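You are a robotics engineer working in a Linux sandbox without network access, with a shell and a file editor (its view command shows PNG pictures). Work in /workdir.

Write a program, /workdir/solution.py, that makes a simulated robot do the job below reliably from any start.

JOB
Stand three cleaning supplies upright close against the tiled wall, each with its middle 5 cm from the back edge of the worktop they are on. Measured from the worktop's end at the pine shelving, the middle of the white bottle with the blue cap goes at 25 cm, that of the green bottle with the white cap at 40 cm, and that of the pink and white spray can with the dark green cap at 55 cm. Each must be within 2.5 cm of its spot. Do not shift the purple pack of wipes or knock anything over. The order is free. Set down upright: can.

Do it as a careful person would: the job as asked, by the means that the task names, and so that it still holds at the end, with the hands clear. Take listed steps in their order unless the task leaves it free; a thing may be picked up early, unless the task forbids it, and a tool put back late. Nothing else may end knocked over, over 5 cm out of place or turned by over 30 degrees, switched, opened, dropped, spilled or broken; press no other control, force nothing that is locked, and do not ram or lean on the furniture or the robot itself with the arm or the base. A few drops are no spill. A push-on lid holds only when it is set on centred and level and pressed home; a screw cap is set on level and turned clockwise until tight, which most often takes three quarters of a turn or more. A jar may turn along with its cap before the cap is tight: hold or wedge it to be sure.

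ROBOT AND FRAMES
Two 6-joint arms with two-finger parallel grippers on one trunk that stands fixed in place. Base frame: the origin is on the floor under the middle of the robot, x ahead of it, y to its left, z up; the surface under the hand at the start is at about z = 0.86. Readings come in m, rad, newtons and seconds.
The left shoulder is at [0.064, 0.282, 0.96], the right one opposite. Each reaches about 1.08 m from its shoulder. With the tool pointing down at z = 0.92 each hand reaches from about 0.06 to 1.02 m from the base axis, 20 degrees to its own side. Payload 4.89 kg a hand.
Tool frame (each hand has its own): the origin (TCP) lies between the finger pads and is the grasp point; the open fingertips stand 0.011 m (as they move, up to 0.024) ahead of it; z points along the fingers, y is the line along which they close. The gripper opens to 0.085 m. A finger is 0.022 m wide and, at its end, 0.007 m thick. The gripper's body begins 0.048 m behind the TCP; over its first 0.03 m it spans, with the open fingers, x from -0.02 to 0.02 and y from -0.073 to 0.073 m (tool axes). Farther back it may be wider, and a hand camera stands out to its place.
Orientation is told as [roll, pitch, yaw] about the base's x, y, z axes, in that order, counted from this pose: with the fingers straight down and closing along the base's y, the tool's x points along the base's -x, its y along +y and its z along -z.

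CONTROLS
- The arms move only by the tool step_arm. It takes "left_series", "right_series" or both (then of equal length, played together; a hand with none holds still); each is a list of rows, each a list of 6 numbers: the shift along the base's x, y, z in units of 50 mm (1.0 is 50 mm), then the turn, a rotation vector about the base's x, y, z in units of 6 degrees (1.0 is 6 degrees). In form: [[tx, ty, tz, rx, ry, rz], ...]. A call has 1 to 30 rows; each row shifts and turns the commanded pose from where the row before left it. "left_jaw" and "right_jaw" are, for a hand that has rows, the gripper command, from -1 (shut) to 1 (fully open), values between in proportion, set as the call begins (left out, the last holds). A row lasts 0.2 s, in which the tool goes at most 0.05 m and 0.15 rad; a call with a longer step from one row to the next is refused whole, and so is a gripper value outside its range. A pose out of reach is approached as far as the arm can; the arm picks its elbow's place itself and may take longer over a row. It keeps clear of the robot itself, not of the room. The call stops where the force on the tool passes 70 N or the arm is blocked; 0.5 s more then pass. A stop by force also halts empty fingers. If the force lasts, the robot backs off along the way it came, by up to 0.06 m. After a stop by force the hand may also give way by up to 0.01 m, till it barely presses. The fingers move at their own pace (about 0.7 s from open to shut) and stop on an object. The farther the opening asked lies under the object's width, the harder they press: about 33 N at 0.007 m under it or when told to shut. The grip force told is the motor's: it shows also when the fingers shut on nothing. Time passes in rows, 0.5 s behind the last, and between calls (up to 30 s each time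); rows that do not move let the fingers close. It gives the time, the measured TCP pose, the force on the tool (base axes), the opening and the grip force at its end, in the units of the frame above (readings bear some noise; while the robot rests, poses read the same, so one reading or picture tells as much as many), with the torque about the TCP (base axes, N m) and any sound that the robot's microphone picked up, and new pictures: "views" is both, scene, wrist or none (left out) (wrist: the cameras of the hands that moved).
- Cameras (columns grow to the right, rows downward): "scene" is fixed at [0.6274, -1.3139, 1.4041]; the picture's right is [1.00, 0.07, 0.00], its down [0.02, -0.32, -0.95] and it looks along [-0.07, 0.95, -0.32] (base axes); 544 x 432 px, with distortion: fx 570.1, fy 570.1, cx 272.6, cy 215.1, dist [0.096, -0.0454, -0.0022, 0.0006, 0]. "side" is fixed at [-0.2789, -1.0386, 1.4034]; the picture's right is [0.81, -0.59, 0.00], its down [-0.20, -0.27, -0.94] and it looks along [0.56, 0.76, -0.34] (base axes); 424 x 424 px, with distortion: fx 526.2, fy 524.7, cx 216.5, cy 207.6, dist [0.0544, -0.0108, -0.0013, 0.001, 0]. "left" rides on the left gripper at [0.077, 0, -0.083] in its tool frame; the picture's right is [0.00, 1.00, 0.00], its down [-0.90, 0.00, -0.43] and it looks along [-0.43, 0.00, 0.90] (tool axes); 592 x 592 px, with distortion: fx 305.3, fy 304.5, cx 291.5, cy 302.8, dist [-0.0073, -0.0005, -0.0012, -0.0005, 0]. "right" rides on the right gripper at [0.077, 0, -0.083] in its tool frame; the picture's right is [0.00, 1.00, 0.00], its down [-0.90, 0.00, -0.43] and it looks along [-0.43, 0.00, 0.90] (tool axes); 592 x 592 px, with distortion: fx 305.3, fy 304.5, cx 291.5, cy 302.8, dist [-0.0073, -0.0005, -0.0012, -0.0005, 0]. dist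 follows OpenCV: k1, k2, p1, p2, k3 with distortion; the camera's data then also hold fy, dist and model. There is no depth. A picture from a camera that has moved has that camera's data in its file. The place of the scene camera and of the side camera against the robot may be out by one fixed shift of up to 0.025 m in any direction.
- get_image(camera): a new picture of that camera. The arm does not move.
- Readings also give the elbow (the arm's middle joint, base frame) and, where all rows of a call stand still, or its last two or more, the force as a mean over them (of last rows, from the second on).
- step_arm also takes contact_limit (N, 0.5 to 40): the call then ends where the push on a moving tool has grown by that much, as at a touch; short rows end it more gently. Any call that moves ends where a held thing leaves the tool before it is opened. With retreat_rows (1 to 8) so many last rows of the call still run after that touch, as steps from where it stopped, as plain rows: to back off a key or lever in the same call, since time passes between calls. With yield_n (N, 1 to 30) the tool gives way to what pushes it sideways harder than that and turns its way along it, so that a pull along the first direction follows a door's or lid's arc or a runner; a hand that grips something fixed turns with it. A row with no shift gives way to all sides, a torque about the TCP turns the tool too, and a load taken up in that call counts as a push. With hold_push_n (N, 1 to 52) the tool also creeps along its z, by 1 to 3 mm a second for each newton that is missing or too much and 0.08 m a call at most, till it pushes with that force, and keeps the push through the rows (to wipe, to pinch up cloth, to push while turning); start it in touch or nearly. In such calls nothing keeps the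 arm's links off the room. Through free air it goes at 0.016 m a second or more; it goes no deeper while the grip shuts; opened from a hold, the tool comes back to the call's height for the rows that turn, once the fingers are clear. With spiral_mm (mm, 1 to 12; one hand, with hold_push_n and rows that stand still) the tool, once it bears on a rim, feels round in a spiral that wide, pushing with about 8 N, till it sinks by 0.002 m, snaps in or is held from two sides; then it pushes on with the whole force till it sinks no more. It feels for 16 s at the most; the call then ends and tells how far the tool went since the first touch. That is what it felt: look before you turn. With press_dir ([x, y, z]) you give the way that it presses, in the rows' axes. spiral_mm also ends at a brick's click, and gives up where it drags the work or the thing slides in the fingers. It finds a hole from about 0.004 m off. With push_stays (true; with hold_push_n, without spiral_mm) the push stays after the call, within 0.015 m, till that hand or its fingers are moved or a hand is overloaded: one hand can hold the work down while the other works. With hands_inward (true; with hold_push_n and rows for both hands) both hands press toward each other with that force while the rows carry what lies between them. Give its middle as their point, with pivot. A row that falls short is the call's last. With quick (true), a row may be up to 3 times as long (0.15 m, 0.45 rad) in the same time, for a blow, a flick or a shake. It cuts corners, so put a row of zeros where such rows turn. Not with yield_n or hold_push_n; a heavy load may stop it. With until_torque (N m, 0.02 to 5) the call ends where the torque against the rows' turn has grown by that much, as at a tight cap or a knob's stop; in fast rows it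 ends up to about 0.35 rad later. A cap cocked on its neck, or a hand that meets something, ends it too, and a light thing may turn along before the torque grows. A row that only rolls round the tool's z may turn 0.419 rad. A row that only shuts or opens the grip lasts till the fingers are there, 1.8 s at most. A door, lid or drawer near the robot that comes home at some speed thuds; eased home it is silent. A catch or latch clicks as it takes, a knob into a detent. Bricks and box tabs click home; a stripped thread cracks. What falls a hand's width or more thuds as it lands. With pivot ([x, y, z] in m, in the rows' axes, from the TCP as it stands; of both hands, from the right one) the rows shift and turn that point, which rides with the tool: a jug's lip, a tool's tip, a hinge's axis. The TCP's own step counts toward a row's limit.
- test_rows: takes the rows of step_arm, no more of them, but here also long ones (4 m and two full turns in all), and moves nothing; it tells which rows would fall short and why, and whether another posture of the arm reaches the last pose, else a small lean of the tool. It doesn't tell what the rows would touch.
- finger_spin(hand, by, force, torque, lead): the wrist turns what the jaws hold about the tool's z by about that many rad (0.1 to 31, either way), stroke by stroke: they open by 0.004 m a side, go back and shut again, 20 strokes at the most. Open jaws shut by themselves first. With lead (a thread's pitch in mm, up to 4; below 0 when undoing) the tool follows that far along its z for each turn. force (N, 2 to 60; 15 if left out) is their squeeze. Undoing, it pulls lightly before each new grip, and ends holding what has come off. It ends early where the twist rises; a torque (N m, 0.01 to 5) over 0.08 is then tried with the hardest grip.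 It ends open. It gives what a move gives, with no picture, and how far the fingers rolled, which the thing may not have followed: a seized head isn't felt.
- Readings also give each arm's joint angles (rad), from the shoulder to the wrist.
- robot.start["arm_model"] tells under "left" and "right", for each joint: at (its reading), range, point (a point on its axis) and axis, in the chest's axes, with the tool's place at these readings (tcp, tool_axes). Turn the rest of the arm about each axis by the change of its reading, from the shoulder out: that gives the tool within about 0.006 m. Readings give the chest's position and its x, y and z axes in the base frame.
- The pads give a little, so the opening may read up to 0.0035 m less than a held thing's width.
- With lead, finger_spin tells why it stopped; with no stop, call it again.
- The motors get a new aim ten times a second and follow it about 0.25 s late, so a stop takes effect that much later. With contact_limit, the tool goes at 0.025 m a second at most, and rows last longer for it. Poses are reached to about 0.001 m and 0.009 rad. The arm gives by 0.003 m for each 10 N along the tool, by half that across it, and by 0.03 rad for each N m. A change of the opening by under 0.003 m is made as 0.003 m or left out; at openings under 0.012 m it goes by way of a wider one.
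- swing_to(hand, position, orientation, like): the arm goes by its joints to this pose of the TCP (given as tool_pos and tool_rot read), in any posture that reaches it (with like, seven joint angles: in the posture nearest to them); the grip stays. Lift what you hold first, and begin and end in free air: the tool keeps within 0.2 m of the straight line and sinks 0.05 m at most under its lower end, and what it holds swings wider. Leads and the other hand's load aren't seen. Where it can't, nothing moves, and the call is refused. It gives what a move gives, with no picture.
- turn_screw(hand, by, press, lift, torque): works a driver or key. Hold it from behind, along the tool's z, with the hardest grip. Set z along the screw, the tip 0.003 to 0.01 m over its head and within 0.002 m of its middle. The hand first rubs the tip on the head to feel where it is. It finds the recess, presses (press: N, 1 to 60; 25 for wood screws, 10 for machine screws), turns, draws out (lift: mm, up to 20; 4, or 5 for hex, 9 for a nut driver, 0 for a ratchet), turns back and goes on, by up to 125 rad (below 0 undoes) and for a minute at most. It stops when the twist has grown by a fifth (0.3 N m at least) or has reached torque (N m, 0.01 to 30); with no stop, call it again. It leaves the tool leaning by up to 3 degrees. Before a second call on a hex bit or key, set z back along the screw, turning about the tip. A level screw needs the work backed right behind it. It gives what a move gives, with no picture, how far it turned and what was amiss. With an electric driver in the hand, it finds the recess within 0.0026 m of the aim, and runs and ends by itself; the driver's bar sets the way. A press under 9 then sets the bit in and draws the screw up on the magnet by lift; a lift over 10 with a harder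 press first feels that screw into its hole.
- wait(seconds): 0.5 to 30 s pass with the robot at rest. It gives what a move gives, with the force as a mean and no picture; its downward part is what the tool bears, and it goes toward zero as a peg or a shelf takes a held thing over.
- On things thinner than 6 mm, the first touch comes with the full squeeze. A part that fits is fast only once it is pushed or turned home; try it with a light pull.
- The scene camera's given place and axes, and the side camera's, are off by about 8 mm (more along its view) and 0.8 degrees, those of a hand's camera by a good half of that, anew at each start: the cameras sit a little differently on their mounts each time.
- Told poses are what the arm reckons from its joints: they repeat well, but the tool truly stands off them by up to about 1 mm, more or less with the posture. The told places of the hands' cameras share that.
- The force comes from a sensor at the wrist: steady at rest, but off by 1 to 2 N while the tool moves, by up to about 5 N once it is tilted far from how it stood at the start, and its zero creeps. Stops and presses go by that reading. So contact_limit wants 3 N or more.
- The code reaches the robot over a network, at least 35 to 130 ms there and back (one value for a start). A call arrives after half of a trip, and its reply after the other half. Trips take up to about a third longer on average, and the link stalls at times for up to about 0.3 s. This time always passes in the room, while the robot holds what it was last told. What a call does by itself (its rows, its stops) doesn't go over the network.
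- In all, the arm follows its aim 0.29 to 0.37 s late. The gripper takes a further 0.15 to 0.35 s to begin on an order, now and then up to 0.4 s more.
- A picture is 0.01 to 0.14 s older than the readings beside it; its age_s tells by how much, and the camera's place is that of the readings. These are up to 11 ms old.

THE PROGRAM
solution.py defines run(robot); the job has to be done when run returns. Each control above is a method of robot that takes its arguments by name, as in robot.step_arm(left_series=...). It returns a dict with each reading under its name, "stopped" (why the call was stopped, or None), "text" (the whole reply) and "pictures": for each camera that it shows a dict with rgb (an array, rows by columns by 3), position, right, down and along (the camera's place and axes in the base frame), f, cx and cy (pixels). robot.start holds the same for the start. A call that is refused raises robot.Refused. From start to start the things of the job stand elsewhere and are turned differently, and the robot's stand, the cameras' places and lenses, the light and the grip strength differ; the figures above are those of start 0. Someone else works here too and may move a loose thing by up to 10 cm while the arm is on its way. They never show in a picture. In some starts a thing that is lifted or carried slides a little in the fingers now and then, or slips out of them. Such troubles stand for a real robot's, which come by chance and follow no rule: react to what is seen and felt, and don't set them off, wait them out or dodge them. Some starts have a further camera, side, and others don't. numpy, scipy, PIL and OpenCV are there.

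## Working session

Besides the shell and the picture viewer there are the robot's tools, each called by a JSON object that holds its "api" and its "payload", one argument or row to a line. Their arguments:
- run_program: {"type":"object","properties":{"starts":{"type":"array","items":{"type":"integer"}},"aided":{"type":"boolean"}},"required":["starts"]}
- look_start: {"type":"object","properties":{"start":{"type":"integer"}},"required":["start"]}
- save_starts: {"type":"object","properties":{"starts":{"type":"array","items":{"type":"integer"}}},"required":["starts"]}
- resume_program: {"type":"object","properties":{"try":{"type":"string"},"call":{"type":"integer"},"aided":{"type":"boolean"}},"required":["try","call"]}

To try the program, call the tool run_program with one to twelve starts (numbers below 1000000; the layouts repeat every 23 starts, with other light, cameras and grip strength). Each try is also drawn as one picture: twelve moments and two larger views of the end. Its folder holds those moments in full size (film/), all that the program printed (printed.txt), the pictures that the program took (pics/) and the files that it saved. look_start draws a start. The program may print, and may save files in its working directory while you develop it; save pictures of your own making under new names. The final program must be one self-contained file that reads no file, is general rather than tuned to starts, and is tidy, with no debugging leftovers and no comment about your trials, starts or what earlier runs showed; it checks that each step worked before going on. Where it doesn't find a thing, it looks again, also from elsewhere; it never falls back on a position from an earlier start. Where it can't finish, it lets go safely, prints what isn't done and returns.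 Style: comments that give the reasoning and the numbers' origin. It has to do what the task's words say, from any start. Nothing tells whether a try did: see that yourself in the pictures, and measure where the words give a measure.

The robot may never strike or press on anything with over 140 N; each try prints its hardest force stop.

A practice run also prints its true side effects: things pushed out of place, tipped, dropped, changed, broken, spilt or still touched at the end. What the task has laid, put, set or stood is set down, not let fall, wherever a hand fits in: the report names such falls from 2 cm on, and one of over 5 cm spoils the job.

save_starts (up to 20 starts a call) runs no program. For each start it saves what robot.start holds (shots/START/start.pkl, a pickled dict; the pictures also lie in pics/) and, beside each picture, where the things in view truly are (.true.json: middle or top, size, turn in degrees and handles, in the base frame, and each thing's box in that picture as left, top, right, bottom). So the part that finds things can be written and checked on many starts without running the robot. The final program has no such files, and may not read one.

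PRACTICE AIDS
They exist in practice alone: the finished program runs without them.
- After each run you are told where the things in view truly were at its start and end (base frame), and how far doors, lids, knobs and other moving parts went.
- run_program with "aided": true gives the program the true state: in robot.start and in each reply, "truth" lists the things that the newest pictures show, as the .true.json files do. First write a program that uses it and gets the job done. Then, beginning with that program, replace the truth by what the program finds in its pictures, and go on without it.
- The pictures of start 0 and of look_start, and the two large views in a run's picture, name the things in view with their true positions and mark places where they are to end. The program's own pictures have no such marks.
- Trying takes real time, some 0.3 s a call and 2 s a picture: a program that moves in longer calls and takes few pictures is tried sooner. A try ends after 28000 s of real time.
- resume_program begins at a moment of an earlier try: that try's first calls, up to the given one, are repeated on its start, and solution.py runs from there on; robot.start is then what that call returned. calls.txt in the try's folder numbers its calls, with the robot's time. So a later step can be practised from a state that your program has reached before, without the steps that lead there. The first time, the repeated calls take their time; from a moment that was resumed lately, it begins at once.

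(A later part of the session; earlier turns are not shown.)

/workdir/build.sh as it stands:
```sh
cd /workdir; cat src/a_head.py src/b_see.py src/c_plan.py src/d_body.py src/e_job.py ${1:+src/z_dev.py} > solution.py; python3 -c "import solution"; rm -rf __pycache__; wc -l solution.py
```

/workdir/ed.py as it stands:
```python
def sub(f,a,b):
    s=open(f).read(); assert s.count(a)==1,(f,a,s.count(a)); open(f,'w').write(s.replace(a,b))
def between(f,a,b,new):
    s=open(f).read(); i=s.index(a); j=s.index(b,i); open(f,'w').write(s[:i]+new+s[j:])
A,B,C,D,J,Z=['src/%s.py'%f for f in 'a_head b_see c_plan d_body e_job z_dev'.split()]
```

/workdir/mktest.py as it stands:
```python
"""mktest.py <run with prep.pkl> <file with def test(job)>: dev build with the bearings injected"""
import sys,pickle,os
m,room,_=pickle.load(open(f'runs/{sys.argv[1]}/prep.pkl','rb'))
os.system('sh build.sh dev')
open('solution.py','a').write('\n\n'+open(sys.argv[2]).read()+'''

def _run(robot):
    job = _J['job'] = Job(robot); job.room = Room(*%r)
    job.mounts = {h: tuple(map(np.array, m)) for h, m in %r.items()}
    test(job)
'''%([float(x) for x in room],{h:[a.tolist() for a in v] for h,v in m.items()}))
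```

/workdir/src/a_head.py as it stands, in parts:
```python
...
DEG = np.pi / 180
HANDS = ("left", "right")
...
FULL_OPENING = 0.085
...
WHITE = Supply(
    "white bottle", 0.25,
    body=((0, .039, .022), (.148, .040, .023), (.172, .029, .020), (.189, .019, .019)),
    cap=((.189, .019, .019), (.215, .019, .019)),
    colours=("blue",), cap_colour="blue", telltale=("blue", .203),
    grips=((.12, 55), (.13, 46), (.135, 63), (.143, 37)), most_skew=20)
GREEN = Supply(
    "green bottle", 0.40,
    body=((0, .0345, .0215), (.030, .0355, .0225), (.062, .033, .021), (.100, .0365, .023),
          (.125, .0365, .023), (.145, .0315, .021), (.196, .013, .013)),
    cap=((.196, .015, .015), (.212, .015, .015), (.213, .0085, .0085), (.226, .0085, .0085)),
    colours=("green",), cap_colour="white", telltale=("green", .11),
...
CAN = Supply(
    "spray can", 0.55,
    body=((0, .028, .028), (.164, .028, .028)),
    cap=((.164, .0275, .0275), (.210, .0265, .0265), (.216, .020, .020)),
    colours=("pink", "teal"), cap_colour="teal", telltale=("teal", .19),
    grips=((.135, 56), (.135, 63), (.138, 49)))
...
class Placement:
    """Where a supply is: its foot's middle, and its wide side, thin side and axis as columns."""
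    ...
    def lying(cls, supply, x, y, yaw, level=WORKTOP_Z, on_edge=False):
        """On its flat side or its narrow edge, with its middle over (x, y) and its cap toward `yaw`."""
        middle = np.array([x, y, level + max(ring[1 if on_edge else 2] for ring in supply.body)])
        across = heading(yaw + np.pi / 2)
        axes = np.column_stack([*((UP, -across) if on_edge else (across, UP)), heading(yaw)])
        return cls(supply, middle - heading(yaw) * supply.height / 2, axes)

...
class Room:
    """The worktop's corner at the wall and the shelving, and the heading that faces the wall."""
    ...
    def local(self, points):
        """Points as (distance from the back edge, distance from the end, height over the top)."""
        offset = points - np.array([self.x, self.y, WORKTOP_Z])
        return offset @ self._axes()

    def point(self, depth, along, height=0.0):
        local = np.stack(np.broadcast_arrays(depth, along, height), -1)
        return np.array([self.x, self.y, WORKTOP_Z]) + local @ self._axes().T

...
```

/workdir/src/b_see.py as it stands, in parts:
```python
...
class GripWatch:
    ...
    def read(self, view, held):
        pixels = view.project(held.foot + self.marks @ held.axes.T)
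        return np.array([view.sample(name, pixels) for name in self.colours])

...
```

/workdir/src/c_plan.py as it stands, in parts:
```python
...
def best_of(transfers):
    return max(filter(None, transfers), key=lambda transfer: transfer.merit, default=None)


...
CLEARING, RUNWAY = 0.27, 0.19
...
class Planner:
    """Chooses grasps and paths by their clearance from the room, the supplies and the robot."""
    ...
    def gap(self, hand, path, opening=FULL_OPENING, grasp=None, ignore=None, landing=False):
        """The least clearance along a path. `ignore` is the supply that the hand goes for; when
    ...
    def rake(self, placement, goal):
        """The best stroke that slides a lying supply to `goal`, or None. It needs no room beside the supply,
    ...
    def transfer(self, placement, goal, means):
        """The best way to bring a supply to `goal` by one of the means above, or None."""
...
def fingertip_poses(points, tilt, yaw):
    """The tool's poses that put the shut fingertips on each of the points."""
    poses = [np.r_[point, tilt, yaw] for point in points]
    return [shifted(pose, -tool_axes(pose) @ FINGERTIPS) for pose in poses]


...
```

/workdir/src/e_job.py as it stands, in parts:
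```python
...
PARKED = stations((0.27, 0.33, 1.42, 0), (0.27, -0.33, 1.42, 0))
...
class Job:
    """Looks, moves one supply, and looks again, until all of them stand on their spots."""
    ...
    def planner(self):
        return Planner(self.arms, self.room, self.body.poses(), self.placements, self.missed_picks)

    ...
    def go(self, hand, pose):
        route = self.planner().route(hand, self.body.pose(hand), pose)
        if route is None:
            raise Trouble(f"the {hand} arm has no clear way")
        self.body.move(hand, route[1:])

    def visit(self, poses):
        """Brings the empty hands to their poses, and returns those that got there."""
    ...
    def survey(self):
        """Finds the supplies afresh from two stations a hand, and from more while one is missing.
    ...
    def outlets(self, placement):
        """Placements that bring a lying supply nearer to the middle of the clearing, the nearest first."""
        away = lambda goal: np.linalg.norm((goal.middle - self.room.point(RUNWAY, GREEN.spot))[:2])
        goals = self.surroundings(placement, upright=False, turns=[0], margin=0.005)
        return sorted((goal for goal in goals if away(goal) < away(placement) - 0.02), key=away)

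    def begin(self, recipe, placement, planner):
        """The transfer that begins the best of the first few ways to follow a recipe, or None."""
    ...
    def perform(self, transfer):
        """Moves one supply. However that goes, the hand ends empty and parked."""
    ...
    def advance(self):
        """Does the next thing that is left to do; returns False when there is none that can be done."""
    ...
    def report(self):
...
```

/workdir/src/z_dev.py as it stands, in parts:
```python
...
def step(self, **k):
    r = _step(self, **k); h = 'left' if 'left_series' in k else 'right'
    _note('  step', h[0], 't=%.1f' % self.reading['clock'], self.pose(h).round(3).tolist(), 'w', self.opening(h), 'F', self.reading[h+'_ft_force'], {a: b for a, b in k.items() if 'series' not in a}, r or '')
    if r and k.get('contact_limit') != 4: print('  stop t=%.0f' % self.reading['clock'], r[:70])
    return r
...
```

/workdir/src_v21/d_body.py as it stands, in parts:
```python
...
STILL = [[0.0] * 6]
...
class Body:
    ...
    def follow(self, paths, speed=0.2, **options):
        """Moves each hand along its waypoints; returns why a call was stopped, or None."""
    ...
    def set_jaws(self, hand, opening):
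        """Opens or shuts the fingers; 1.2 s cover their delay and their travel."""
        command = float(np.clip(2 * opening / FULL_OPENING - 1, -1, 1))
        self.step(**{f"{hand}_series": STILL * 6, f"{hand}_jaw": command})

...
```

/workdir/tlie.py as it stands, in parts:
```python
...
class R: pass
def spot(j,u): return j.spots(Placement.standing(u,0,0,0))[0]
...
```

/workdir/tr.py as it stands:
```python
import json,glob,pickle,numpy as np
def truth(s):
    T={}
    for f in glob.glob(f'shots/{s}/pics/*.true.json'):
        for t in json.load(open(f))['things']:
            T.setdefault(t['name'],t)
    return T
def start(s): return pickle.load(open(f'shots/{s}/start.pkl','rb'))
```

```bash
cd /workdir && cat > src/z_go.py <<'E'
def test(job):
    job.survey()
    while job.advance():
        job.survey()
    job.report()
E
python3 mktest.py 031_start8311 src/z_go.py; awk '{print $1,$2,$4}' runs/031_start8311/calls.txt | awk '/get_image/{n++} {printf "%s:%s:%s ",$1,$2,substr($3,1,1)}' | fold -w 220; echo; awk '{printf "%s:%s:%s ",$1,$2,substr($4,1,1)}' runs/031_start9256/calls.txt | fold -w 220
```

```text
1692 solution.py
1:2.0:s 2:4.7:s 3:4.8:g 4:5.0:g 5:8.4:s 6:11.4:s 7:11.4:g 8:13.1:g 9:17.4:s 10:19.0:s 11:19.1:g 12:19.2:g 13:22.2:s 14:25.1:s 15:25.2:g 16:25.3:g 17:32.6:s 18:34.7:s 19:41.9:s 20:42.0:g 21:46.5:s 22:46.6:g 23:51.1:s 24:5
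3.7:s 25:53.7:g 26:55.4:s 27:55.5:g 28:58.3:s 29:58.4:g 30:61.7:s 31:61.7:g 32:65.2:s 33:65.2:g 34:68.2:s 35:70.1:s 36:72.3:s 37:77.4:s 38:80.2:s 39:83.9:s 40:87.3:s 41:87.3:g 42:87.4:g 43:90.4:s 44:93.4:s 45:93.4:g 46:9
3.5:g 47:100.5:s 48:102.6:s 49:110.7:s 50:110.8:g 51:114.6:s 52:114.6:g 53:118.5:s 54:121.0:s 55:121.1:g 56:122.8:s 57:122.8:g 58:125.5:s 59:125.5:g 60:128.8:s 61:128.8:g 62:132.1:s 63:132.1:g 64:135.2:s 65:135.2:g 66:14
2.0:s 67:142.1:g 68:146.6:s 69:146.6:g 70:149.7:s 71:152.7:s 72:158.1:s 73:161.8:s 74:165.1:s 75:165.2:g 76:165.3:g 77:168.3:s 78:171.2:s 79:171.3:g 80:171.4:g 81:178.4:s 82:180.5:s 83:187.6:s 84:187.7:g 85:191.8:s 86:19
1.9:g 87:196.1:s 88:198.9:s 89:198.9:g 90:200.6:s 91:200.7:g 92:203.3:s 93:203.4:g 94:206.6:s 95:206.7:g 96:209.5:s 97:211.4:s 98:213.6:s 99:218.3:s 100:221.1:s 101:224.8:s 102:228.2:s 103:228.2:g 104:228.3:g 105:231.3:s
 106:234.2:s 107:234.3:g 108:234.4:g 109:241.5:s 110:243.6:s 111:255.8:s 112:255.8:g 113:260.8:s 114:260.9:g 115:264.0:s 116:266.3:s 117:266.4:g 118:268.0:s 119:268.0:g 120:271.1:s 121:271.1:g 122:274.3:s 123:274.3:g 124
:277.1:s 125:277.2:g 126:282.1:s 127:282.1:g 128:285.0:s 129:288.3:s 130:293.3:s 131:297.0:s 132:300.4:s 133:300.4:g 134:300.5:g 135:303.5:s 136:306.5:s 137:306.5:g 138:306.6:g 139:313.1:s 140:315.3:s 141:321.7:s 142:321
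.8:g 143:325.9:s 144:326.0:g 145:330.2:s 146:332.9:s 147:333.0:g 148:334.6:s 149:334.6:g 150:337.3:s 151:337.4:g 152:339.9:s 153:341.9:s 154:344.0:s 155:349.5:s 156:352.3:s 157:356.0:s 158:359.4:s 159:359.4:g 160:359.5:g
 161:362.5:s 162:365.6:s 163:365.6:g 164:365.7:g 165:372.9:s 166:375.1:s 167:383.6:s 168:383.6:g 169:388.2:s 170:388.2:g 171:391.4:s 172:393.7:s 173:393.7:g 174:400.7:s 175:403.0:s 176:406.2:s 177:410.9:s 178:414.7:s 179
:418.0:s 180:418.1:g 181:418.2:g 182:421.2:s 183:424.1:s 184:424.2:g 185:424.3:g 186:431.2:s 187:433.3:s 188:450.0:s 189:450.1:g 190:454.9:s 191:454.9:g 192:458.0:s 193:460.4:s 194:460.4:g 195:462.0:s 196:462.1:g 197:465
.7:s 198:465.8:g 199:470.7:s 200:470.8:g 201:473.5:s 202:476.7:s 203:481.4:s 204:485.2:s 205:488.5:s 206:488.6:g 207:488.6:g 208:491.6:s 209:494.6:s 210:494.6:g 211:494.7:g 212:501.9:s 213:504.1:s 214:514.7:s 215:514.7:g
 216:519.7:s 217:519.8:g 218:522.9:s 219:525.2:s 220:525.3:g 221:526.9:s 222:526.9:g 223:530.6:s 224:530.6:g 225:534.3:s 226:534.3:g 227:538.0:s 228:538.0:g 229:542.9:s 230:543.0:g 231:545.6:s 232:551.9:s 233:556.3:s 234
:560.0:s 235:563.4:s 236:563.4:g 237:563.5:g 238:566.5:s 239:569.4:s 240:569.5:g 241:569.6:g 242:575.7:s 243:577.9:s 244:583.5:s 245:583.5:g 246:587.8:s 247:587.8:g 248:592.1:s 249:594.8:s 250:594.9:g 251:596.6:s 252:596
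.6:g 253:599.2:s 254:599.3:g 255:602.7:s 256:602.8:g 257:604.9:s 258:604.9:g 259:610.5:s 260:612.4:s 261:612.5:g 262:614.6:s 263:614.6:g 264:617.1:s 265:617.2:g 266:622.8:s 267:624.7:s 268:624.7:g 269:626.7:s 270:626.8:g
 271:629.2:s 272:629.3:g 273:631.4:s 274:631.5:g 275:637.1:s 276:639.0:s 277:639.1:g 278:641.8:s 279:644.2:s 280:646.7:s 281:652.1:s 282:655.8:s 283:659.1:s 284:659.2:g 285:659.3:g 286:662.3:s 287:665.2:s 288:665.3:g 289
:665.4:g 290:672.2:s 291:674.4:s 
1:2.0:s 2:4.7:s 3:4.8:g 4:5.0:g 5:8.4:s 6:11.3:s 7:11.4:g 8:13.2:g 9:17.5:s 10:19.1:s 11:19.2:g 12:19.5:g 13:22.4:s 14:25.2:s 15:25.3:g 16:25.5:g 17:33.3:s 18:35.6:s 19:44.4:s 20:44.5:g 21:48.9:s 22:49.0:g 23:53.4:s 24:5
6.1:s 25:56.2:g 26:58.0:s 27:58.1:g 28:60.8:s 29:60.9:g 30:63.7:s 31:63.9:g 32:67.2:s 33:67.3:g 34:70.6:s 35:70.8:g 36:74.3:s 37:74.4:g 38:81.1:s 39:81.2:g 40:86.5:s 41:86.6:g 42:89.7:s 43:93.4:s 44:98.8:s 45:102.2:s 46:
105.5:s 47:105.6:g 48:105.8:g 49:108.7:s 50:111.5:s 51:111.6:g 52:111.9:g 53:118.5:s 54:120.8:s 55:127.6:s 56:127.8:g 57:131.6:s 58:131.8:g 59:135.6:s 60:138.3:s 61:138.4:g 62:140.2:s 63:140.3:g 64:143.1:s 65:143.2:g 66:
146.4:s 67:146.5:g 68:149.6:s 69:149.7:g 70:152.2:s 71:154.2:s 72:156.5:s 73:161.1:s 74:163.9:s 75:167.4:s 76:170.6:s 77:170.8:g 78:171.0:g 79:173.8:s 80:176.7:s 81:176.8:g 82:177.0:g 83:184.2:s 84:186.4:s 85:193.2:s 86:
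193.3:g 87:197.3:s 88:197.4:g 89:201.3:s 90:203.9:s 91:204.0:g 92:205.8:s 93:205.9:g 94:208.7:s 95:208.8:g 96:211.9:s 97:212.1:g 98:219.0:s 99:219.1:g 100:223.3:s 101:223.5:g 102:226.4:s 103:229.4:s 104:234.7:s 105:238.1
:s 106:241.4:s 107:241.5:g 108:241.7:g 109:244.6:s 110:247.4:s 111:247.5:g 112:247.7:g 113:254.2:s 114:256.5:s 115:262.3:s 116:266.6:s 117:266.7:g 118:271.0:s 119:271.1:g 120:275.6:s 121:278.4:s 122:278.5:g 123:280.2:s 1
24:280.4:g 125:283.1:s 126:283.2:g 127:287.4:s 128:287.6:g 129:292.1:s 130:292.2:g 131:296.3:s 132:298.3:s 133:300.5:s 134:306.2:s 135:309.2:s 136:312.6:s 137:315.8:s 138:316.0:g 139:316.3:g 140:319.1:s 141:322.0:s 142:3
22.1:g 143:322.3:g 144:330.7:s 145:332.9:s 146:352.7:s 147:352.8:g 148:357.9:s 149:358.0:g 150:361.2:s 151:363.6:s 152:363.8:g 153:365.5:s 154:365.6:g 155:368.0:s 156:370.1:s 157:373.1:s 158:377.4:s 159:381.6:s 160:384.4
:s 161:387.9:s 162:391.1:s 163:391.2:g 164:391.4:g 165:394.3:s 166:397.1:s 167:397.3:g 168:397.4:g 169:405.6:s 170:407.8:s 171:428.2:s 172:428.3:g 173:433.2:s 174:433.3:g 175:436.5:s 176:439.0:s 177:439.1:g 178:440.8:s 1
79:440.9:g 180:444.3:s 181:444.5:g 182:447.9:s 183:448.1:g 184:451.9:s 185:452.0:g 186:457.3:s 187:457.4:g 188:460.3:s 189:463.7:s 190:468.4:s 191:471.8:s 192:475.1:s 193:475.2:g 194:475.4:g 195:478.3:s 196:481.1:s 197:4
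81.2:g 198:481.4:g 199:489.6:s 200:491.8:s 201:498.1:s 202:498.2:g 203:502.4:s 204:502.6:g 205:506.9:s 206:509.5:s 207:509.6:g 208:511.3:s 209:511.5:g 210:514.2:s 211:514.3:g 212:517.8:s 213:517.9:g 214:524.5:s 215:524.6
:g 216:529.9:s 217:530.0:g 218:533.1:s 219:537.3:s 220:542.4:s 221:545.8:s 222:549.0:s 223:549.2:g 224:549.4:g 225:552.2:s 226:555.1:s 227:555.2:g 228:555.4:g 229:562.7:s 230:565.0:s 
```

{"api": "resume_program", "payload": {
  "try": "031_start8311",
  "call": 46
}}

```text
start 8311: the program ran to its end; ended at 780 s after 282 calls; force stops 0; side effects: none; picture: runs/034_start8311/film.png
truly, at the start (base frame, m): cream cleaner middle [0.299, 0.132, 0.963], turned 0.0 degrees; kitchen unit worktop top [0.641, -0.303, 0.86], turned -90.0 degrees; washing-up liquid middle [0.275, -0.101, 0.972], turned 0.0 degrees; air freshener can middle [0.456, -0.501, 0.957], turned -52.0 degrees; pack of floor wipes middle [0.34, -0.675, 0.886], turned -10.0 degrees; lid middle [0.456, -0.501, 1.05], turned -52.0 degrees; wooden scrubbing brush middle [0.59, 0.18, 0.907], turned 0.0 degrees; cream cleaner flip lid middle [0.299, 0.132, 1.07], turned to -0.0 degrees (shut 0.0, open 150.0); vinegar bowl middle [0.6, -0.44, 0.894], turned 0.0 degrees; sponge middle [0.58, -0.27, 0.876]; spray arm middle [0.595, -0.07, 0.868], turned 84.0 degrees; water mister cap middle [0.784, 0.271, 0.978], turned -70.0 degrees; nail brush middle [0.665, -0.08, 0.877], turned 88.0 degrees; steel scourer middle [0.69, -0.33, 0.877]; towel roll middle [0.666, 0.43, 1.051]; water mister middle [0.784, 0.271, 0.915], turned -70.0 degrees
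truly, at the end (base frame, m): cream cleaner middle [0.98, 0.089, 0.963], turned 27.0 degrees; kitchen unit worktop top [0.641, -0.303, 0.86], turned -90.0 degrees; washing-up liquid middle [0.988, -0.055, 0.973], turned 9.0 degrees; air freshener can middle [0.986, -0.205, 0.957], turned -3.0 degrees; pack of floor wipes middle [0.34, -0.675, 0.886], turned -10.0 degrees
truly, parts that move: cream cleaner flip lid turns from 0 (shut) to 150 (open) degrees: -0 at the start, -0 to -0 on the way, -0 at the end; water mister button slides from 0 (shut) to 4 (open) mm: -0 at the start, -0 to -0 on the way, -0 at the end; vinegar mister button slides from 0 (shut) to 4 (open) mm: -0 at the start, -0 to -0 on the way, -0 at the end; soap mister button slides from 0 (shut) to 4 (open) mm: -0 at the start, -0 to -0 on the way, -0 at the end; top kitchen unit drawer slides from 0 (shut) to 655 (open) mm: 0 at the start, 0 to 0 on the way, 0 at the end; sign slider slides from 0 (shut) to 58 (open) mm: 0 at the start, 0 to 0 on the way, 0 at the end
green r RAKE t40 y-30 [0.128 0.535 0.023] -84  0 at [0.13 0.52 0.07] -> [0.14 0.39]
  press 4 True z 0.9484 -> 0.9345 clicks 0
green r RAKE t29 y-30 [0.141 0.384 0.023] -85  0 at [0.14 0.37 0.07] -> [0.19 0.39]
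  press 4 True z 0.9492 -> 0.9355 clicks 0
green r h100 t65 w1 yaw -85 op85 ->[0.29 0.5 ] 
  lies [0.191 0.388 0.023] -85  0
  stop t=258 stopped in row 6 (right hand): the held thing left the tool; the comma
The green bottle needs another try: it slipped out of the fingers.
green r h100 t65 w1 yaw -92 op85 ->[0.31 0.49] 
  lies [0.197 0.389 0.023] -92  0
  slid h99 b27 t60
green r h100 t65 w1 yaw -93 op85 ->[0.31 0.49] 
  lies [0.195 0.389 0.023] -93  0
  stop t=376 stopped in row 6 (right hand): the held thing left the tool; the comma
The green bottle needs another try: it slipped out of the fingers.
green r h100 t65 w1 yaw -91 op85 ->[0.31 0.49] 
  lies [0.202 0.389 0.023] -91  0
green r h117 t43 w0 yaw 3 op85 ->[0.05 0.4 ] 
spray r h135 t56 w0 yaw -80 op85 ->[0.05 0.55] 
  slid h164 b6 t56
spray r h135 t56 w0 yaw -20 op85 ->[0.05 0.55] 
white r h120 t55 w0 yaw 10 op85 ->[0.05 0.25] 
  slid h130 b16 t54
Done: the white bottle stands 12 mm from its spot.
Done: the green bottle stands 2 mm from its spot.
Done: the spray can stands 2 mm from its spot.
clock 780 real 901 pics 101
```

View /workdir/runs/034_start8311/film.png

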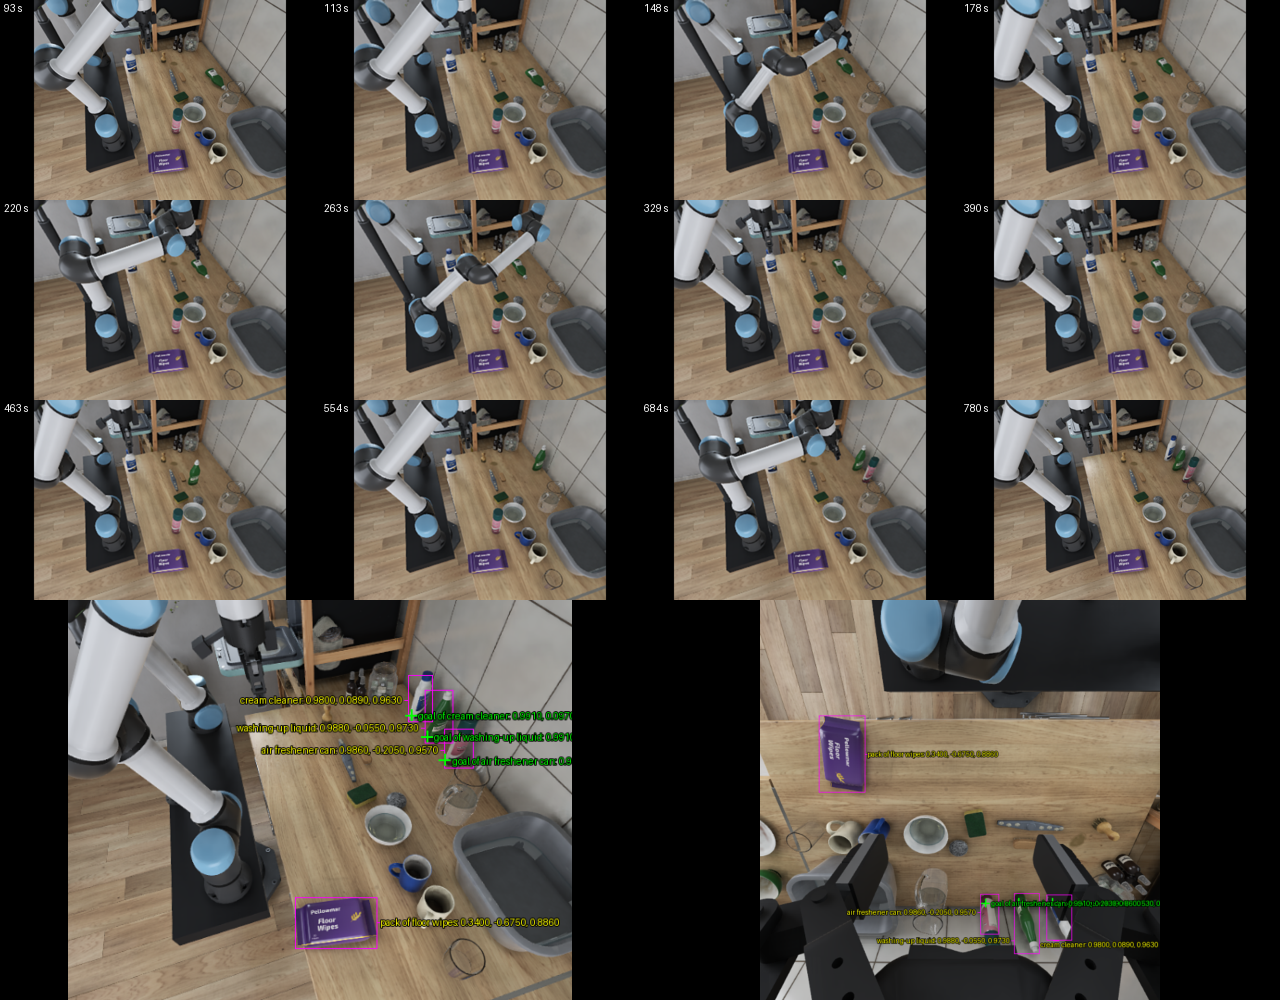

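```bash
cd /workdir && grep -n -A60 RAKE runs/034_start8311/log.txt | cut -c1-210 | sed -n 1,100p
```

```text
12:RAKE
13-  step r t=120.9 [0.836, -0.134, 1.069, 0.698, -0.526] w 0.0851 F [0.5, -0.6, 3.3] {} 
14-  picture 4 right
15-  step r t=124.2 [0.836, -0.134, 1.069, 0.698, -0.526] w 0.0 F [0.5, -0.5, 3.4] {'right_jaw': -1.0} 
16-  step r t=131.1 [0.905, -0.174, 0.948, 0.698, -0.526] w 0.0 F [0.5, -0.5, 3.3] {'contact_limit': 4} 
17-  step r t=134.2 [0.905, -0.173, 0.934, 0.7, -0.526] w 0.0 F [1.5, -0.5, 4.8] {'contact_limit': 4} stopped in row 13 (right hand): the force on the tool changed by as much as was asked; the commanded pose no
18-  step r t=136.4 [0.903, -0.138, 0.934, 0.707, -0.53] w 0.0 F [1.1, -3.6, 12.9] {'hold_push_n': 12, 'press_dir': [0, 0, -1]} 
19-  step r t=138.5 [0.898, -0.098, 0.934, 0.698, -0.531] w 0.0 F [0.8, -3.2, 12.8] {'hold_push_n': 12, 'press_dir': [0, 0, -1]} 
20-  step r t=140.6 [0.895, -0.061, 0.935, 0.702, -0.522] w 0.0 F [1.1, -2.7, 10.7] {'hold_push_n': 12, 'press_dir': [0, 0, -1]} 
21-  step r t=142.8 [0.892, -0.024, 0.934, 0.7, -0.524] w 0.0 F [0.7, -3.5, 12.6] {'hold_push_n': 12, 'press_dir': [0, 0, -1]} 
22-  step r t=145.3 [0.892, -0.023, 1.063, 0.693, -0.526] w 0.0 F [0.5, -0.5, 2.9] {} 
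23-  step r t=148.3 [0.892, -0.023, 1.063, 0.693, -0.524] w 0.0851 F [0.4, -0.1, 2.9] {'right_jaw': 1.0} 
24-  step l t=149.8 [0.27, 0.33, 1.42, -0.003, -0.002] w 0.0851 F [-0.3, -0.7, 0.3] {} 
25-  step r t=155.2 [0.27, -0.331, 1.419, -0.002, 0.002] w 0.0851 F [0.2, 0.3, 0.1] {} 
26-  step l t=158.9 [0.62, 0.114, 1.26, 0.386, 0.009] w 0.0851 F [-0.3, 0.0, -0.7] {} 
27-  step r t=162.2 [0.62, -0.274, 1.261, 0.377, -0.001] w 0.0851 F [0.8, -0.3, 1.3] {} 
28-  picture 5 left
29-  picture 6 right
30-  step l t=165.4 [0.36, 0.199, 1.37, 0.001, -0.0] w 0.0851 F [-0.1, -0.1, -0.6] {} 
31-  step r t=168.4 [0.361, -0.25, 1.37, 0.003, -0.0] w 0.0851 F [0.1, 0.0, -0.1] {} 
32-  picture 7 left
33-  picture 8 right
34-  step l t=175.7 [0.27, 0.33, 1.421, 0.001, -0.0] w 0.0851 F [-0.5, -0.3, -0.3] {} 
35-  step r t=177.9 [0.27, -0.33, 1.42, -0.002, -0.0] w 0.0851 F [0.0, -0.2, 0.2] {} 
36-SURVEY 4 [('white', [0.299, 0.133, 0.96], 0, np.True_, '', 90, 0.58), ('green', [0.899, -0.027, 0.883], -85, np.False_, '', 0, 0.64), ('spray', [0.458, -0.503, 0.96], 0, np.True_, '', 90, 0.67)]
37:RAKE
38-  step r t=184.2 [0.827, 0.014, 1.07, 0.525, -0.526] w 0.0851 F [0.4, -0.5, 3.0] {} 
39-  picture 9 right
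40-  step r t=187.2 [0.827, 0.014, 1.07, 0.525, -0.526] w 0.0 F [0.3, -0.7, 2.9] {'right_jaw': -1.0} 
41-  step r t=193.9 [0.896, -0.026, 0.949, 0.525, -0.525] w 0.0 F [0.7, -0.4, 2.8] {'contact_limit': 4} 
42-  step r t=197.0 [0.896, -0.026, 0.936, 0.525, -0.526] w 0.0 F [1.0, -0.4, 3.4] {'contact_limit': 4} stopped in row 13 (right hand): the force on the tool changed by as much as was asked; the commanded pose 
43-  step r t=199.0 [0.872, -0.028, 0.935, 0.532, -0.525] w 0.0 F [4.1, -0.9, 13.0] {'hold_push_n': 12, 'press_dir': [0, 0, -1]} 
44-  step r t=200.9 [0.846, -0.03, 0.935, 0.531, -0.525] w 0.0 F [4.1, -0.4, 12.9] {'hold_push_n': 12, 'press_dir': [0, 0, -1]} 
45-  step r t=203.5 [0.844, -0.03, 1.064, 0.513, -0.524] w 0.0 F [1.2, -0.7, 2.4] {} 
46-  step r t=206.4 [0.844, -0.03, 1.064, 0.508, -0.525] w 0.0851 F [0.8, -0.5, 2.7] {'right_jaw': 1.0} 
47-  step l t=207.9 [0.27, 0.33, 1.419, 0.001, -0.0] w 0.0851 F [-0.6, -0.3, -0.2] {} 
48-  step r t=213.1 [0.271, -0.33, 1.42, 0.002, -0.004] w 0.0851 F [-0.1, -0.4, 0.0] {} 
49-  step l t=216.8 [0.62, 0.114, 1.26, 0.386, 0.002] w 0.0851 F [-1.3, 0.2, -0.3] {} 
50-  step r t=220.2 [0.62, -0.275, 1.26, 0.383, 0.001] w 0.0851 F [0.5, -0.4, 1.7] {} 
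51-  picture 10 left
52-  picture 11 right
53-  step l t=223.4 [0.36, 0.2, 1.37, 0.002, -0.002] w 0.0851 F [0.0, -0.6, -0.4] {} 
54-  step r t=226.3 [0.36, -0.25, 1.37, -0.002, 0.0] w 0.0851 F [-0.2, 0.0, 0.1] {} 
55-  picture 12 left
56-  picture 13 right
57-  step l t=234.0 [0.27, 0.33, 1.42, -0.002, -0.002] w 0.0851 F [-0.8, -0.5, -0.4] {} 
58-  step r t=236.1 [0.27, -0.33, 1.421, -0.0, 0.0] w 0.0851 F [-0.2, -0.2, 0.1] {} 
59-SURVEY 4 [('white', [0.299, 0.133, 0.96], 0, np.True_, '', 90, 0.56), ('green', [0.848, -0.031, 0.883], -85, np.False_, '', 0, 0.65), ('spray', [0.458, -0.503, 0.96], 0, np.True_, '', 90, 0.68)]
60-PERFORM Grasp(supply=Supply(name='green bottle', spot=0.4, body=((0, 0.0345, 0.0215), (0.03, 0.0355, 0.0225), (0.062, 0.033, 0.021), (0.1, 0.0365, 0.023), (0.125, 0.0365, 0.023), (0.145, 0.0315, 0.021), (0.1
61-  step r t=243.1 [0.85, -0.03, 1.029, -0.437, -1.478] w 0.0851 F [-1.0, 0.4, -1.9] {} 
62-  picture 14 right
63-  refit [0.8475, -0.0336, 0.883] -85 1 0.6
64-  refit [0.8479, -0.031, 0.883] -85 5 0.6
65-  step r t=247.9 [0.848, -0.031, 0.937, -0.438, -1.487] w 0.0851 F [-0.9, 0.8, -1.5] {'contact_limit': 6} 
66-  picture 15 right
67-  refit [0.8479, -0.0334, 0.883] -85 1 0.57
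68-  refit [0.8479, -0.0327, 0.883] -85 6 0.59
69-  step r t=251.2 [0.848, -0.033, 0.887, -0.436, -1.487] w 0.0851 F [-0.9, 0.3, -1.4] {'contact_limit': 6} 
70-  step r t=253.7 [0.848, -0.033, 0.887, -0.436, -1.488] w 0.0773 F [-0.6, 0.6, -1.4] {'right_jaw': -1.0} 
71-  picture 16 right
72-  step r t=255.4 [0.847, -0.033, 0.911, -0.435, -1.486] w 0.0773 F [-0.9, 0.5, -5.4] {} 
73-  picture 17 right
74-  watch False 0.1 0.004 65
75-  step r t=257.7 [0.826, -0.061, 0.943, -0.079, -1.508] w 0.0 F [-0.4, 0.2, -0.3] {} stopped in row 6 (right hand): the held thing left the tool; the commanded pose is now the measured one
76-  step r t=259.6 [0.826, -0.061, 0.943, -0.079, -1.51] w 0.0 F [-0.4, 0.4, -0.1] {'right_jaw': -1.0} 
77-  step r t=262.9 [0.826, -0.062, 1.1, -0.112, -1.511] w 0.0 F [-0.1, 0.2, -0.4] {} 
78-  step r t=268.2 [0.27, -0.33, 1.419, 0.002, -0.002] w 0.0 F [0.1, 0.2, -0.3] {} 
79-  step r t=271.2 [0.27, -0.33, 1.419, 0.002, -0.002] w 0.0851 F [-0.1, 0.4, -0.3] {'right_jaw': 1.0} 
80-  step l t=274.9 [0.621, 0.115, 1.26, 0.384, 0.001] w 0.0851 F [-0.5, 1.0, -0.7] {} 
81-  step r t=278.3 [0.62, -0.275, 1.26, 0.382, 0.0] w 0.0851 F [0.5, -0.1, 1.3] {} 
82-  picture 18 left
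83-  picture 19 right
84-  step l t=281.4 [0.36, 0.2, 1.371, 0.0, -0.002] w 0.0851 F [0.0, -0.1, -0.1] {} 
85-  step r t=284.4 [0.36, -0.25, 1.37, -0.0, 0.0] w 0.0851 F [-0.2, -0.4, 0.3] {} 
86-  picture 20 left
87-  picture 21 right
88-  step l t=291.6 [0.269, 0.33, 1.42, 0.0, -0.002] w 0.0851 F [-0.1, -0.4, -0.1] {} 
89-  step r t=293.8 [0.27, -0.33, 1.42, -0.0, 0.002] w 0.0851 F [-0.2, -0.3, 0.0] {} 
90-SURVEY 4 [('white', [0.299, 0.133, 0.96], 0, np.True_, '', 90, 0.56), ('green', [0.844, -0.032, 0.883], -92, np.False_, '', 0, 0.64), ('spray', [0.457, -0.503, 0.96], 0, np.True_, '', 90, 0.67)]
91-PERFORM Grasp(supply=Supply(name='green bottle', spot=0.4, body=((0, 0.0345, 0.0215), (0.03, 0.0355, 0.0225), (0.062, 0.033, 0.021), (0.1, 0.0365, 0.023), (0.125, 0.0365, 0.023), (0.145, 0.0315, 0.021), (0.1
92-  step r t=303.8 [0.843, -0.031, 1.029, -0.438, -1.609] w 0.0851 F [-0.8, 0.6, -1.1] {} 
93-  picture 22 right
94-  refit [0.843, -0.0344, 0.883] -92 1 0.6
95-  refit [0.8433, -0.0324, 0.883] -92 5 0.61
96-  step r t=308.6 [0.843, -0.032, 0.937, -0.438, -1.609] w 0.0851 F [-0.6, 0.4, -1.1] {'contact_limit': 6} 
97-  picture 23 right
```

```bash
cd /workdir && python3 lidprep.py runs/031_start8101 && tail -1 runs/031_start8101/calls.txt && python3 - <<'E'
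from ed import *
sub(J,'''        away = lambda goal: np.linalg.norm((goal.middle - self.room.point(RUNWAY, GREEN.spot))[:2])
''','''        away = lambda goal: np.linalg.norm((self.room.local(goal.middle)[:2] - (0.24, GREEN.spot)) * (1, 0.5))
''')
sub(J,'''        """Placements that bring a lying supply nearer to the middle of the clearing, the nearest first."""''','''        """Placements that bring a lying supply nearer to the front of the clearing's middle, where the arms
        have the most room for it, the nearest first."""''')
E
cat > src/z_can.py <<'E'
def test(job):
    job.survey(); b = job.body; room = job.room
    goal = Placement.lying(CAN, *room.point(.2, .56)[:2], room.yaw + 90*DEG)
    t = job.planner().transfer(job.placements[CAN], goal, Planner.carry)
    if not t:
        goal = Placement.lying(CAN, *room.point(.2, .56)[:2], room.yaw - 90*DEG)
        t = job.planner().transfer(job.placements[CAN], goal, Planner.carry)
    job.perform(t); job.survey(); p = job.placements[CAN]; d, a, _ = room.local(p.middle); print('can', d, a, p.yaw/DEG)
    h = 'right'; over, low, end, up = fingertip_poses([room.point(d+.06, a, .17), room.point(d+.06, a, .028), room.point(.07, a, .028), room.point(.12, a, .19)], 40*DEG, -20*DEG)
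    job.go(h, over); b.set_jaws(h, 0); b.follow({h: [low]}, .1, contact_limit=5); b.follow({h: [end]}, .02, contact_limit=4)
    b.step(**{h+'_series': STILL*15}); b.follow({h: [up]}, .1); b.set_jaws(h, FULL_OPENING); job.visit(PARKED)
    print('STAGED')
    job.survey()
    while job.advance():
        job.survey()
    job.report()
E
python3 mktest.py 031_start8101 src/z_can.py
```

```text
runs/031_start8101 0.0034 0.44
123 269.5 s step_arm
1693 solution.py
```

{"api": "resume_program", "payload": {
  "try": "031_start8101",
  "call": 123
}}

```text
start 8101: the program ran to its end; ended at 627 s after 151 calls; force stops 0; side effects: none; picture: runs/035_start8101/film.png
truly, at the start (base frame, m): cream cleaner middle [0.463, 0.246, 0.963], turned 0.0 degrees; kitchen unit worktop top [0.591, -0.203, 0.86], turned -90.0 degrees; washing-up liquid middle [0.293, 0.178, 0.972], turned 0.0 degrees; air freshener can middle [0.228, -0.119, 0.957], turned 71.0 degrees; pack of floor wipes middle [0.337, -0.414, 0.886], turned -171.0 degrees; cream cleaner flip lid middle [0.463, 0.246, 1.07], turned to -0.0 degrees (shut 0.0, open 150.0); lid middle [0.228, -0.119, 1.05], turned 71.0 degrees; towel roll middle [0.616, 0.53, 1.051]; sign slider middle [0.592, 0.573, 1.278], slid to 0.0 (shut 0.0, open 0.058); wooden scrubbing brush middle [0.54, 0.28, 0.907], turned 0.0 degrees; sponge middle [0.53, -0.17, 0.876]; dishwasher sign middle [0.621, 0.578, 1.278], turned 0.0 degrees; vinegar mister button middle [0.703, 0.42, 0.981], slid to -0.0 (shut 0.0, open 0.004); vinegar mister cap middle [0.703, 0.42, 0.978], turned -70.0 degrees; water mister button middle [0.734, 0.371, 0.981], slid to -0.0 (shut 0.0, open 0.004); water mister cap middle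 [0.734, 0.371, 0.978], turned -70.0 degrees
truly, at the end (base frame, m): cream cleaner middle [0.938, 0.192, 0.963], turned 4.0 degrees; kitchen unit worktop top [0.591, -0.203, 0.86], turned -90.0 degrees; washing-up liquid middle [0.933, 0.043, 0.972], turned -179.0 degrees; air freshener can middle [0.938, -0.108, 0.957], turned -56.0 degrees; pack of floor wipes middle [0.337, -0.414, 0.886], turned -171.0 degrees; sesame jar middle [0.582, 0.568, 1.544], turned -90.0 degrees; sign slider middle [0.592, 0.573, 1.278], slid to 0.0 (shut 0.0, open 0.058)
truly, parts that move: cream cleaner flip lid turns from 0 (shut) to 150 (open) degrees: -0 at the start, -0 to -0 on the way, -0 at the end; sign slider slides from 0 (shut) to 58 (open) mm: 0 at the start, 0 to 0 on the way, 0 at the end; vinegar mister button slides from 0 (shut) to 4 (open) mm: -0 at the start, -0 to -0 on the way, -0 at the end; water mister button slides from 0 (shut) to 4 (open) mm: -0 at the start, -0 to -0 on the way, -0 at the end; soap mister button slides from 0 (shut) to 4 (open) mm: -0 at the start, -0 to -0 on the way, -0 at the end; top kitchen unit drawer slides from 0 (shut) to 655 (open) mm: 0 at the start, 0 to 0 on the way, 0 at the end; second kitchen unit drawer slides from 0 (shut) to 655 (open) mm: 0 at the start, 0 to 0 on the way, 0 at the end
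spray l h135 t56 w0 yaw -20 op85 ->[0.2  0.67] lying
can 0.19759295454123293 0.5616736659392549 90.4818297815331
STAGED
spray r h95 t-90 w1 yaw -119 op78 ->[0.26 0.63] DRAG
  lies [0.076 0.607 0.028] 60  0
spray r h100 t65 w1 yaw 60 op85 ->[0.34 0.46] 
  lies [0.207 0.535 0.028] 60  0
spray l h138 t49 w0 yaw 0 op85 ->[0.05 0.55] 
Done: the white bottle stands 4 mm from its spot.
Done: the green bottle stands 10 mm from its spot.
Done: the spray can stands 2 mm from its spot.
clock 627 real 511 pics 55
```

```bash
cd /workdir && cat runs/031_start8101/printed.txt; python3 - <<'E'
from ed import *
f='src/z_can.py'
sub(f,"room.point(.2, .56)[:2], room.yaw + 90","room.point(.2, .57)[:2], room.yaw + 90")
between(f,"    h = 'right'; over","    b.step(","""    h = 'left'; over, low, end, up = fingertip_poses([room.point(d+.06, a, .17), room.point(d+.06, a, .024), room.point(.055, a, .024), room.point(.12, a, .19)], 42*DEG, 0)
    print([(k, job.planner().gap(k, [over, low, end, up], ignore=CAN, landing=True)) for k in HANDS])
    if job.planner().gap(h, [over, low, end, up], ignore=CAN, landing=True) < 0: return
    job.go(h, over); b.follow({h: [low]}, .1, contact_limit=5); b.follow({h: [end]}, .015, contact_limit=4)
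""")
E
python3 mktest.py 031_start8101 src/z_can.py; cat > /tmp/g.py <<'E'
import sys; sys.argv=['x','k']; exec(open('/workdir/tlie.py').read())
r=R(); r.start=start(5); j=Job(r); room=j.room=Room(.991,.447,0); j.body.poses=lambda:dict(PARKED)
j.placements={u:spot(j,u) for u in (WHITE,GREEN)}
P=j.planner(); d,a=.2,.57
for t in (30,35,40,45,50):
  for y in (0,-10):
    path=fingertip_poses([room.point(d+.06, a, .17), room.point(d+.06, a, .024), room.point(.055, a, .024), room.point(.12, a, .19)], t*DEG, y*DEG)
    for h in HANDS: print(t,y,h,round(P.gap(h,path,landing=True),3),P.last)
E
python3 /tmp/g.py
```

```text
Done: the white bottle stands 4 mm from its spot.
Done: the green bottle stands 8 mm from its spot.
Done: the spray can stands 1 mm from its spot.
1693 solution.py
30 0 left -0.024 ('reach', -0.024, 19, 29, 0.33)
30 0 right -0.069 [ 0.069  0.164  0.26   0.39   0.077  0.048  0.042 -0.001  0.062  0.041  0.497  0.587  0.362 -0.069]
30 -10 left -0.018 ('reach', -0.018, 19, 29, 0.24)
30 -10 right -0.063 [ 0.067  0.163  0.262  0.401  0.069  0.045  0.042 -0.001  0.063  0.033  0.491  0.581  0.356 -0.063]
35 0 left -0.018 ('reach', -0.018, 19, 29, 0.32)
35 0 right -0.081 [ 0.069  0.16   0.257  0.373  0.079  0.042  0.042 -0.011  0.063  0.042  0.497  0.587  0.362 -0.081]
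35 -10 left -0.011 [ 0.002  0.166  0.265  0.509  0.07  -0.006  0.042 -0.011  0.039  0.035  0.162  0.173  0.123  0.065]
35 -10 right -0.058 [ 0.066  0.158  0.26   0.386  0.07   0.045  0.042 -0.011  0.065  0.035  0.49   0.58   0.355 -0.058]
40 0 left -0.022 [ 0.003  0.166  0.265  0.511  0.08  -0.006  0.042 -0.022  0.043  0.044  0.177  0.173  0.143  0.057]
40 0 right -0.08 [ 0.068  0.157  0.253  0.358  0.08   0.022  0.042 -0.022  0.064  0.044  0.497  0.587  0.362 -0.08 ]
40 -10 left -0.022 [ 0.016  0.165  0.265  0.495  0.07   0.007  0.042 -0.022  0.047  0.036  0.163  0.173  0.126  0.067]
40 -10 right -0.054 [ 0.065  0.155  0.257  0.373  0.07   0.024  0.042 -0.022  0.066  0.036  0.488  0.578  0.353 -0.054]
45 0 left -0.033 [ 0.013  0.162  0.265  0.502  0.081  0.004  0.042 -0.033  0.048  0.045  0.18   0.173  0.149  0.057]
45 0 right -0.079 [ 0.068  0.157  0.248  0.346  0.081  0.     0.042 -0.033  0.065  0.045  0.497  0.587  0.362 -0.079]
45 -10 left -0.031 [ 0.028  0.161  0.265  0.484  0.071  0.001  0.042 -0.031  0.051  0.037  0.165  0.173  0.129  0.067]
45 -10 right -0.05 [ 0.063  0.154  0.255  0.363  0.071  0.003  0.042 -0.031  0.066  0.037  0.487  0.577  0.352 -0.05 ]
50 0 left -0.035 [ 0.022  0.16   0.265  0.495  0.083 -0.018  0.03  -0.035  0.051  0.046  0.183  0.173  0.154  0.057]
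50 0 right -0.077 [ 0.067  0.158  0.243  0.336  0.083 -0.022  0.03  -0.035  0.064  0.046  0.497  0.587  0.362 -0.077]
50 -10 left -0.033 [ 0.037  0.16   0.265  0.475  0.072 -0.021  0.03  -0.033  0.053  0.039  0.167  0.173  0.132  0.068]
50 -10 right -0.046 [ 0.062  0.154  0.252  0.355  0.072 -0.02   0.03  -0.033  0.065  0.039  0.485  0.575  0.351 -0.046]
```

```bash
cd /workdir && python3 - <<'E'
from ed import *
f='src/z_can.py'
sub(f,"42*DEG, 0)","39*DEG, -3*DEG)")
sub(f,"landing=True) < 0: return","landing=True) < -.03: return")
sub(f,"room.point(d+.06, a, .17), room.point(d+.06, a, .024)","room.point(d+.048, a, .17), room.point(d+.048, a, .026)")
sub(f,"room.point(.055, a, .024)","room.point(.056, a, .026)")
E
python3 mktest.py 031_start8101 src/z_can.py
```

```text
1693 solution.py
```

{"api": "resume_program", "payload": {
  "try": "031_start8101",
  "call": 123
}}

```text
start 8101: the program ran to its end; ended at 503 s after 102 calls; force stops 0; side effects: none; picture: runs/036_start8101/film.png
truly, at the start (base frame, m): cream cleaner middle [0.463, 0.246, 0.963], turned 0.0 degrees; kitchen unit worktop top [0.591, -0.203, 0.86], turned -90.0 degrees; washing-up liquid middle [0.293, 0.178, 0.972], turned 0.0 degrees; air freshener can middle [0.228, -0.119, 0.957], turned 71.0 degrees; pack of floor wipes middle [0.337, -0.414, 0.886], turned -171.0 degrees; cream cleaner flip lid middle [0.463, 0.246, 1.07], turned to -0.0 degrees (shut 0.0, open 150.0); lid middle [0.228, -0.119, 1.05], turned 71.0 degrees; towel roll middle [0.616, 0.53, 1.051]; sign slider middle [0.592, 0.573, 1.278], slid to 0.0 (shut 0.0, open 0.058); wooden scrubbing brush middle [0.54, 0.28, 0.907], turned 0.0 degrees; sponge middle [0.53, -0.17, 0.876];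 dishwasher sign middle [0.621, 0.578, 1.278], turned 0.0 degrees; vinegar mister button middle [0.703, 0.42, 0.981], slid to -0.0 (shut 0.0, open 0.004); vinegar mister cap middle [0.703, 0.42, 0.978], turned -70.0 degrees; water mister button middle [0.734, 0.371, 0.981], slid to -0.0 (shut 0.0, open 0.004); water mister cap middle [0.734, 0.371, 0.978], turned -70.0 degrees
truly, at the end (base frame, m): cream cleaner middle [0.938, 0.192, 0.963], turned 4.0 degrees; kitchen unit worktop top [0.591, -0.203, 0.86], turned -90.0 degrees; washing-up liquid middle [0.933, 0.043, 0.972], turned -179.0 degrees; air freshener can middle [0.94, -0.107, 0.957], turned 70.0 degrees; pack of floor wipes middle [0.337, -0.414, 0.886], turned -171.0 degrees; sesame jar middle [0.582, 0.568, 1.544], turned -90.0 degrees; sign slider middle [0.592, 0.573, 1.278], slid to 0.0 (shut 0.0, open 0.058)
truly, parts that move: cream cleaner flip lid turns from 0 (shut) to 150 (open) degrees: -0 at the start, -0 to -0 on the way, -0 at the end; sign slider slides from 0 (shut) to 58 (open) mm: 0 at the start, 0 to 0 on the way, 0 at the end; vinegar mister button slides from 0 (shut) to 4 (open) mm: -0 at the start, -0 to -0 on the way, -0 at the end; water mister button slides from 0 (shut) to 4 (open) mm: -0 at the start, -0 to -0 on the way, -0 at the end; soap mister button slides from 0 (shut) to 4 (open) mm: -0 at the start, -0 to -0 on the way, -0 at the end; top kitchen unit drawer slides from 0 (shut) to 655 (open) mm: 0 at the start, 0 to 0 on the way, 0 at the end
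spray l h135 t56 w0 yaw -20 op85 ->[0.2  0.68] lying
can 0.1973872590015453 0.5713085386811242 90.40280829231753
[('left', np.float64(-0.013686353928506097)), ('right', np.float64(-0.07335649466802914))]
STAGED
spray r h112 t58 w1 yaw 87 op85 ->[0.05 0.55] 
  lies [0.169 0.573 0.028] 87  0
Done: the white bottle stands 4 mm from its spot.
Done: the green bottle stands 10 mm from its spot.
Done: the spray can stands 1 mm from its spot.
clock 503 real 316 pics 39
```

```bash
cd /workdir && cat > src/z_can2.py <<'E'
def test(job):
    job.survey(); b = job.body; room = job.room
    for depth in (.13, .14, .15, .16, .17):
        t = best_of(job.planner().transfer(job.placements[CAN], Placement.lying(CAN, *room.point(depth, .55)[:2], room.yaw + y*DEG), Planner.carry) for y in (90, -90, 75, -105, 105))
        if t: break
    job.perform(t); job.survey()
    for k in range(2):
        p = job.placements[CAN]; print('can', room.local(p.middle).round(3), p.yaw/DEG)
        s = job.begin([(job.outlets, Planner.rake)], p, job.planner())
        if not s: break
        job.rake(s); job.survey()
    p = job.placements[CAN]; print('can', room.local(p.middle).round(3), p.yaw/DEG)
E
python3 mktest.py 031_start8101 src/z_can2.py
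```

```text
1693 solution.py
```

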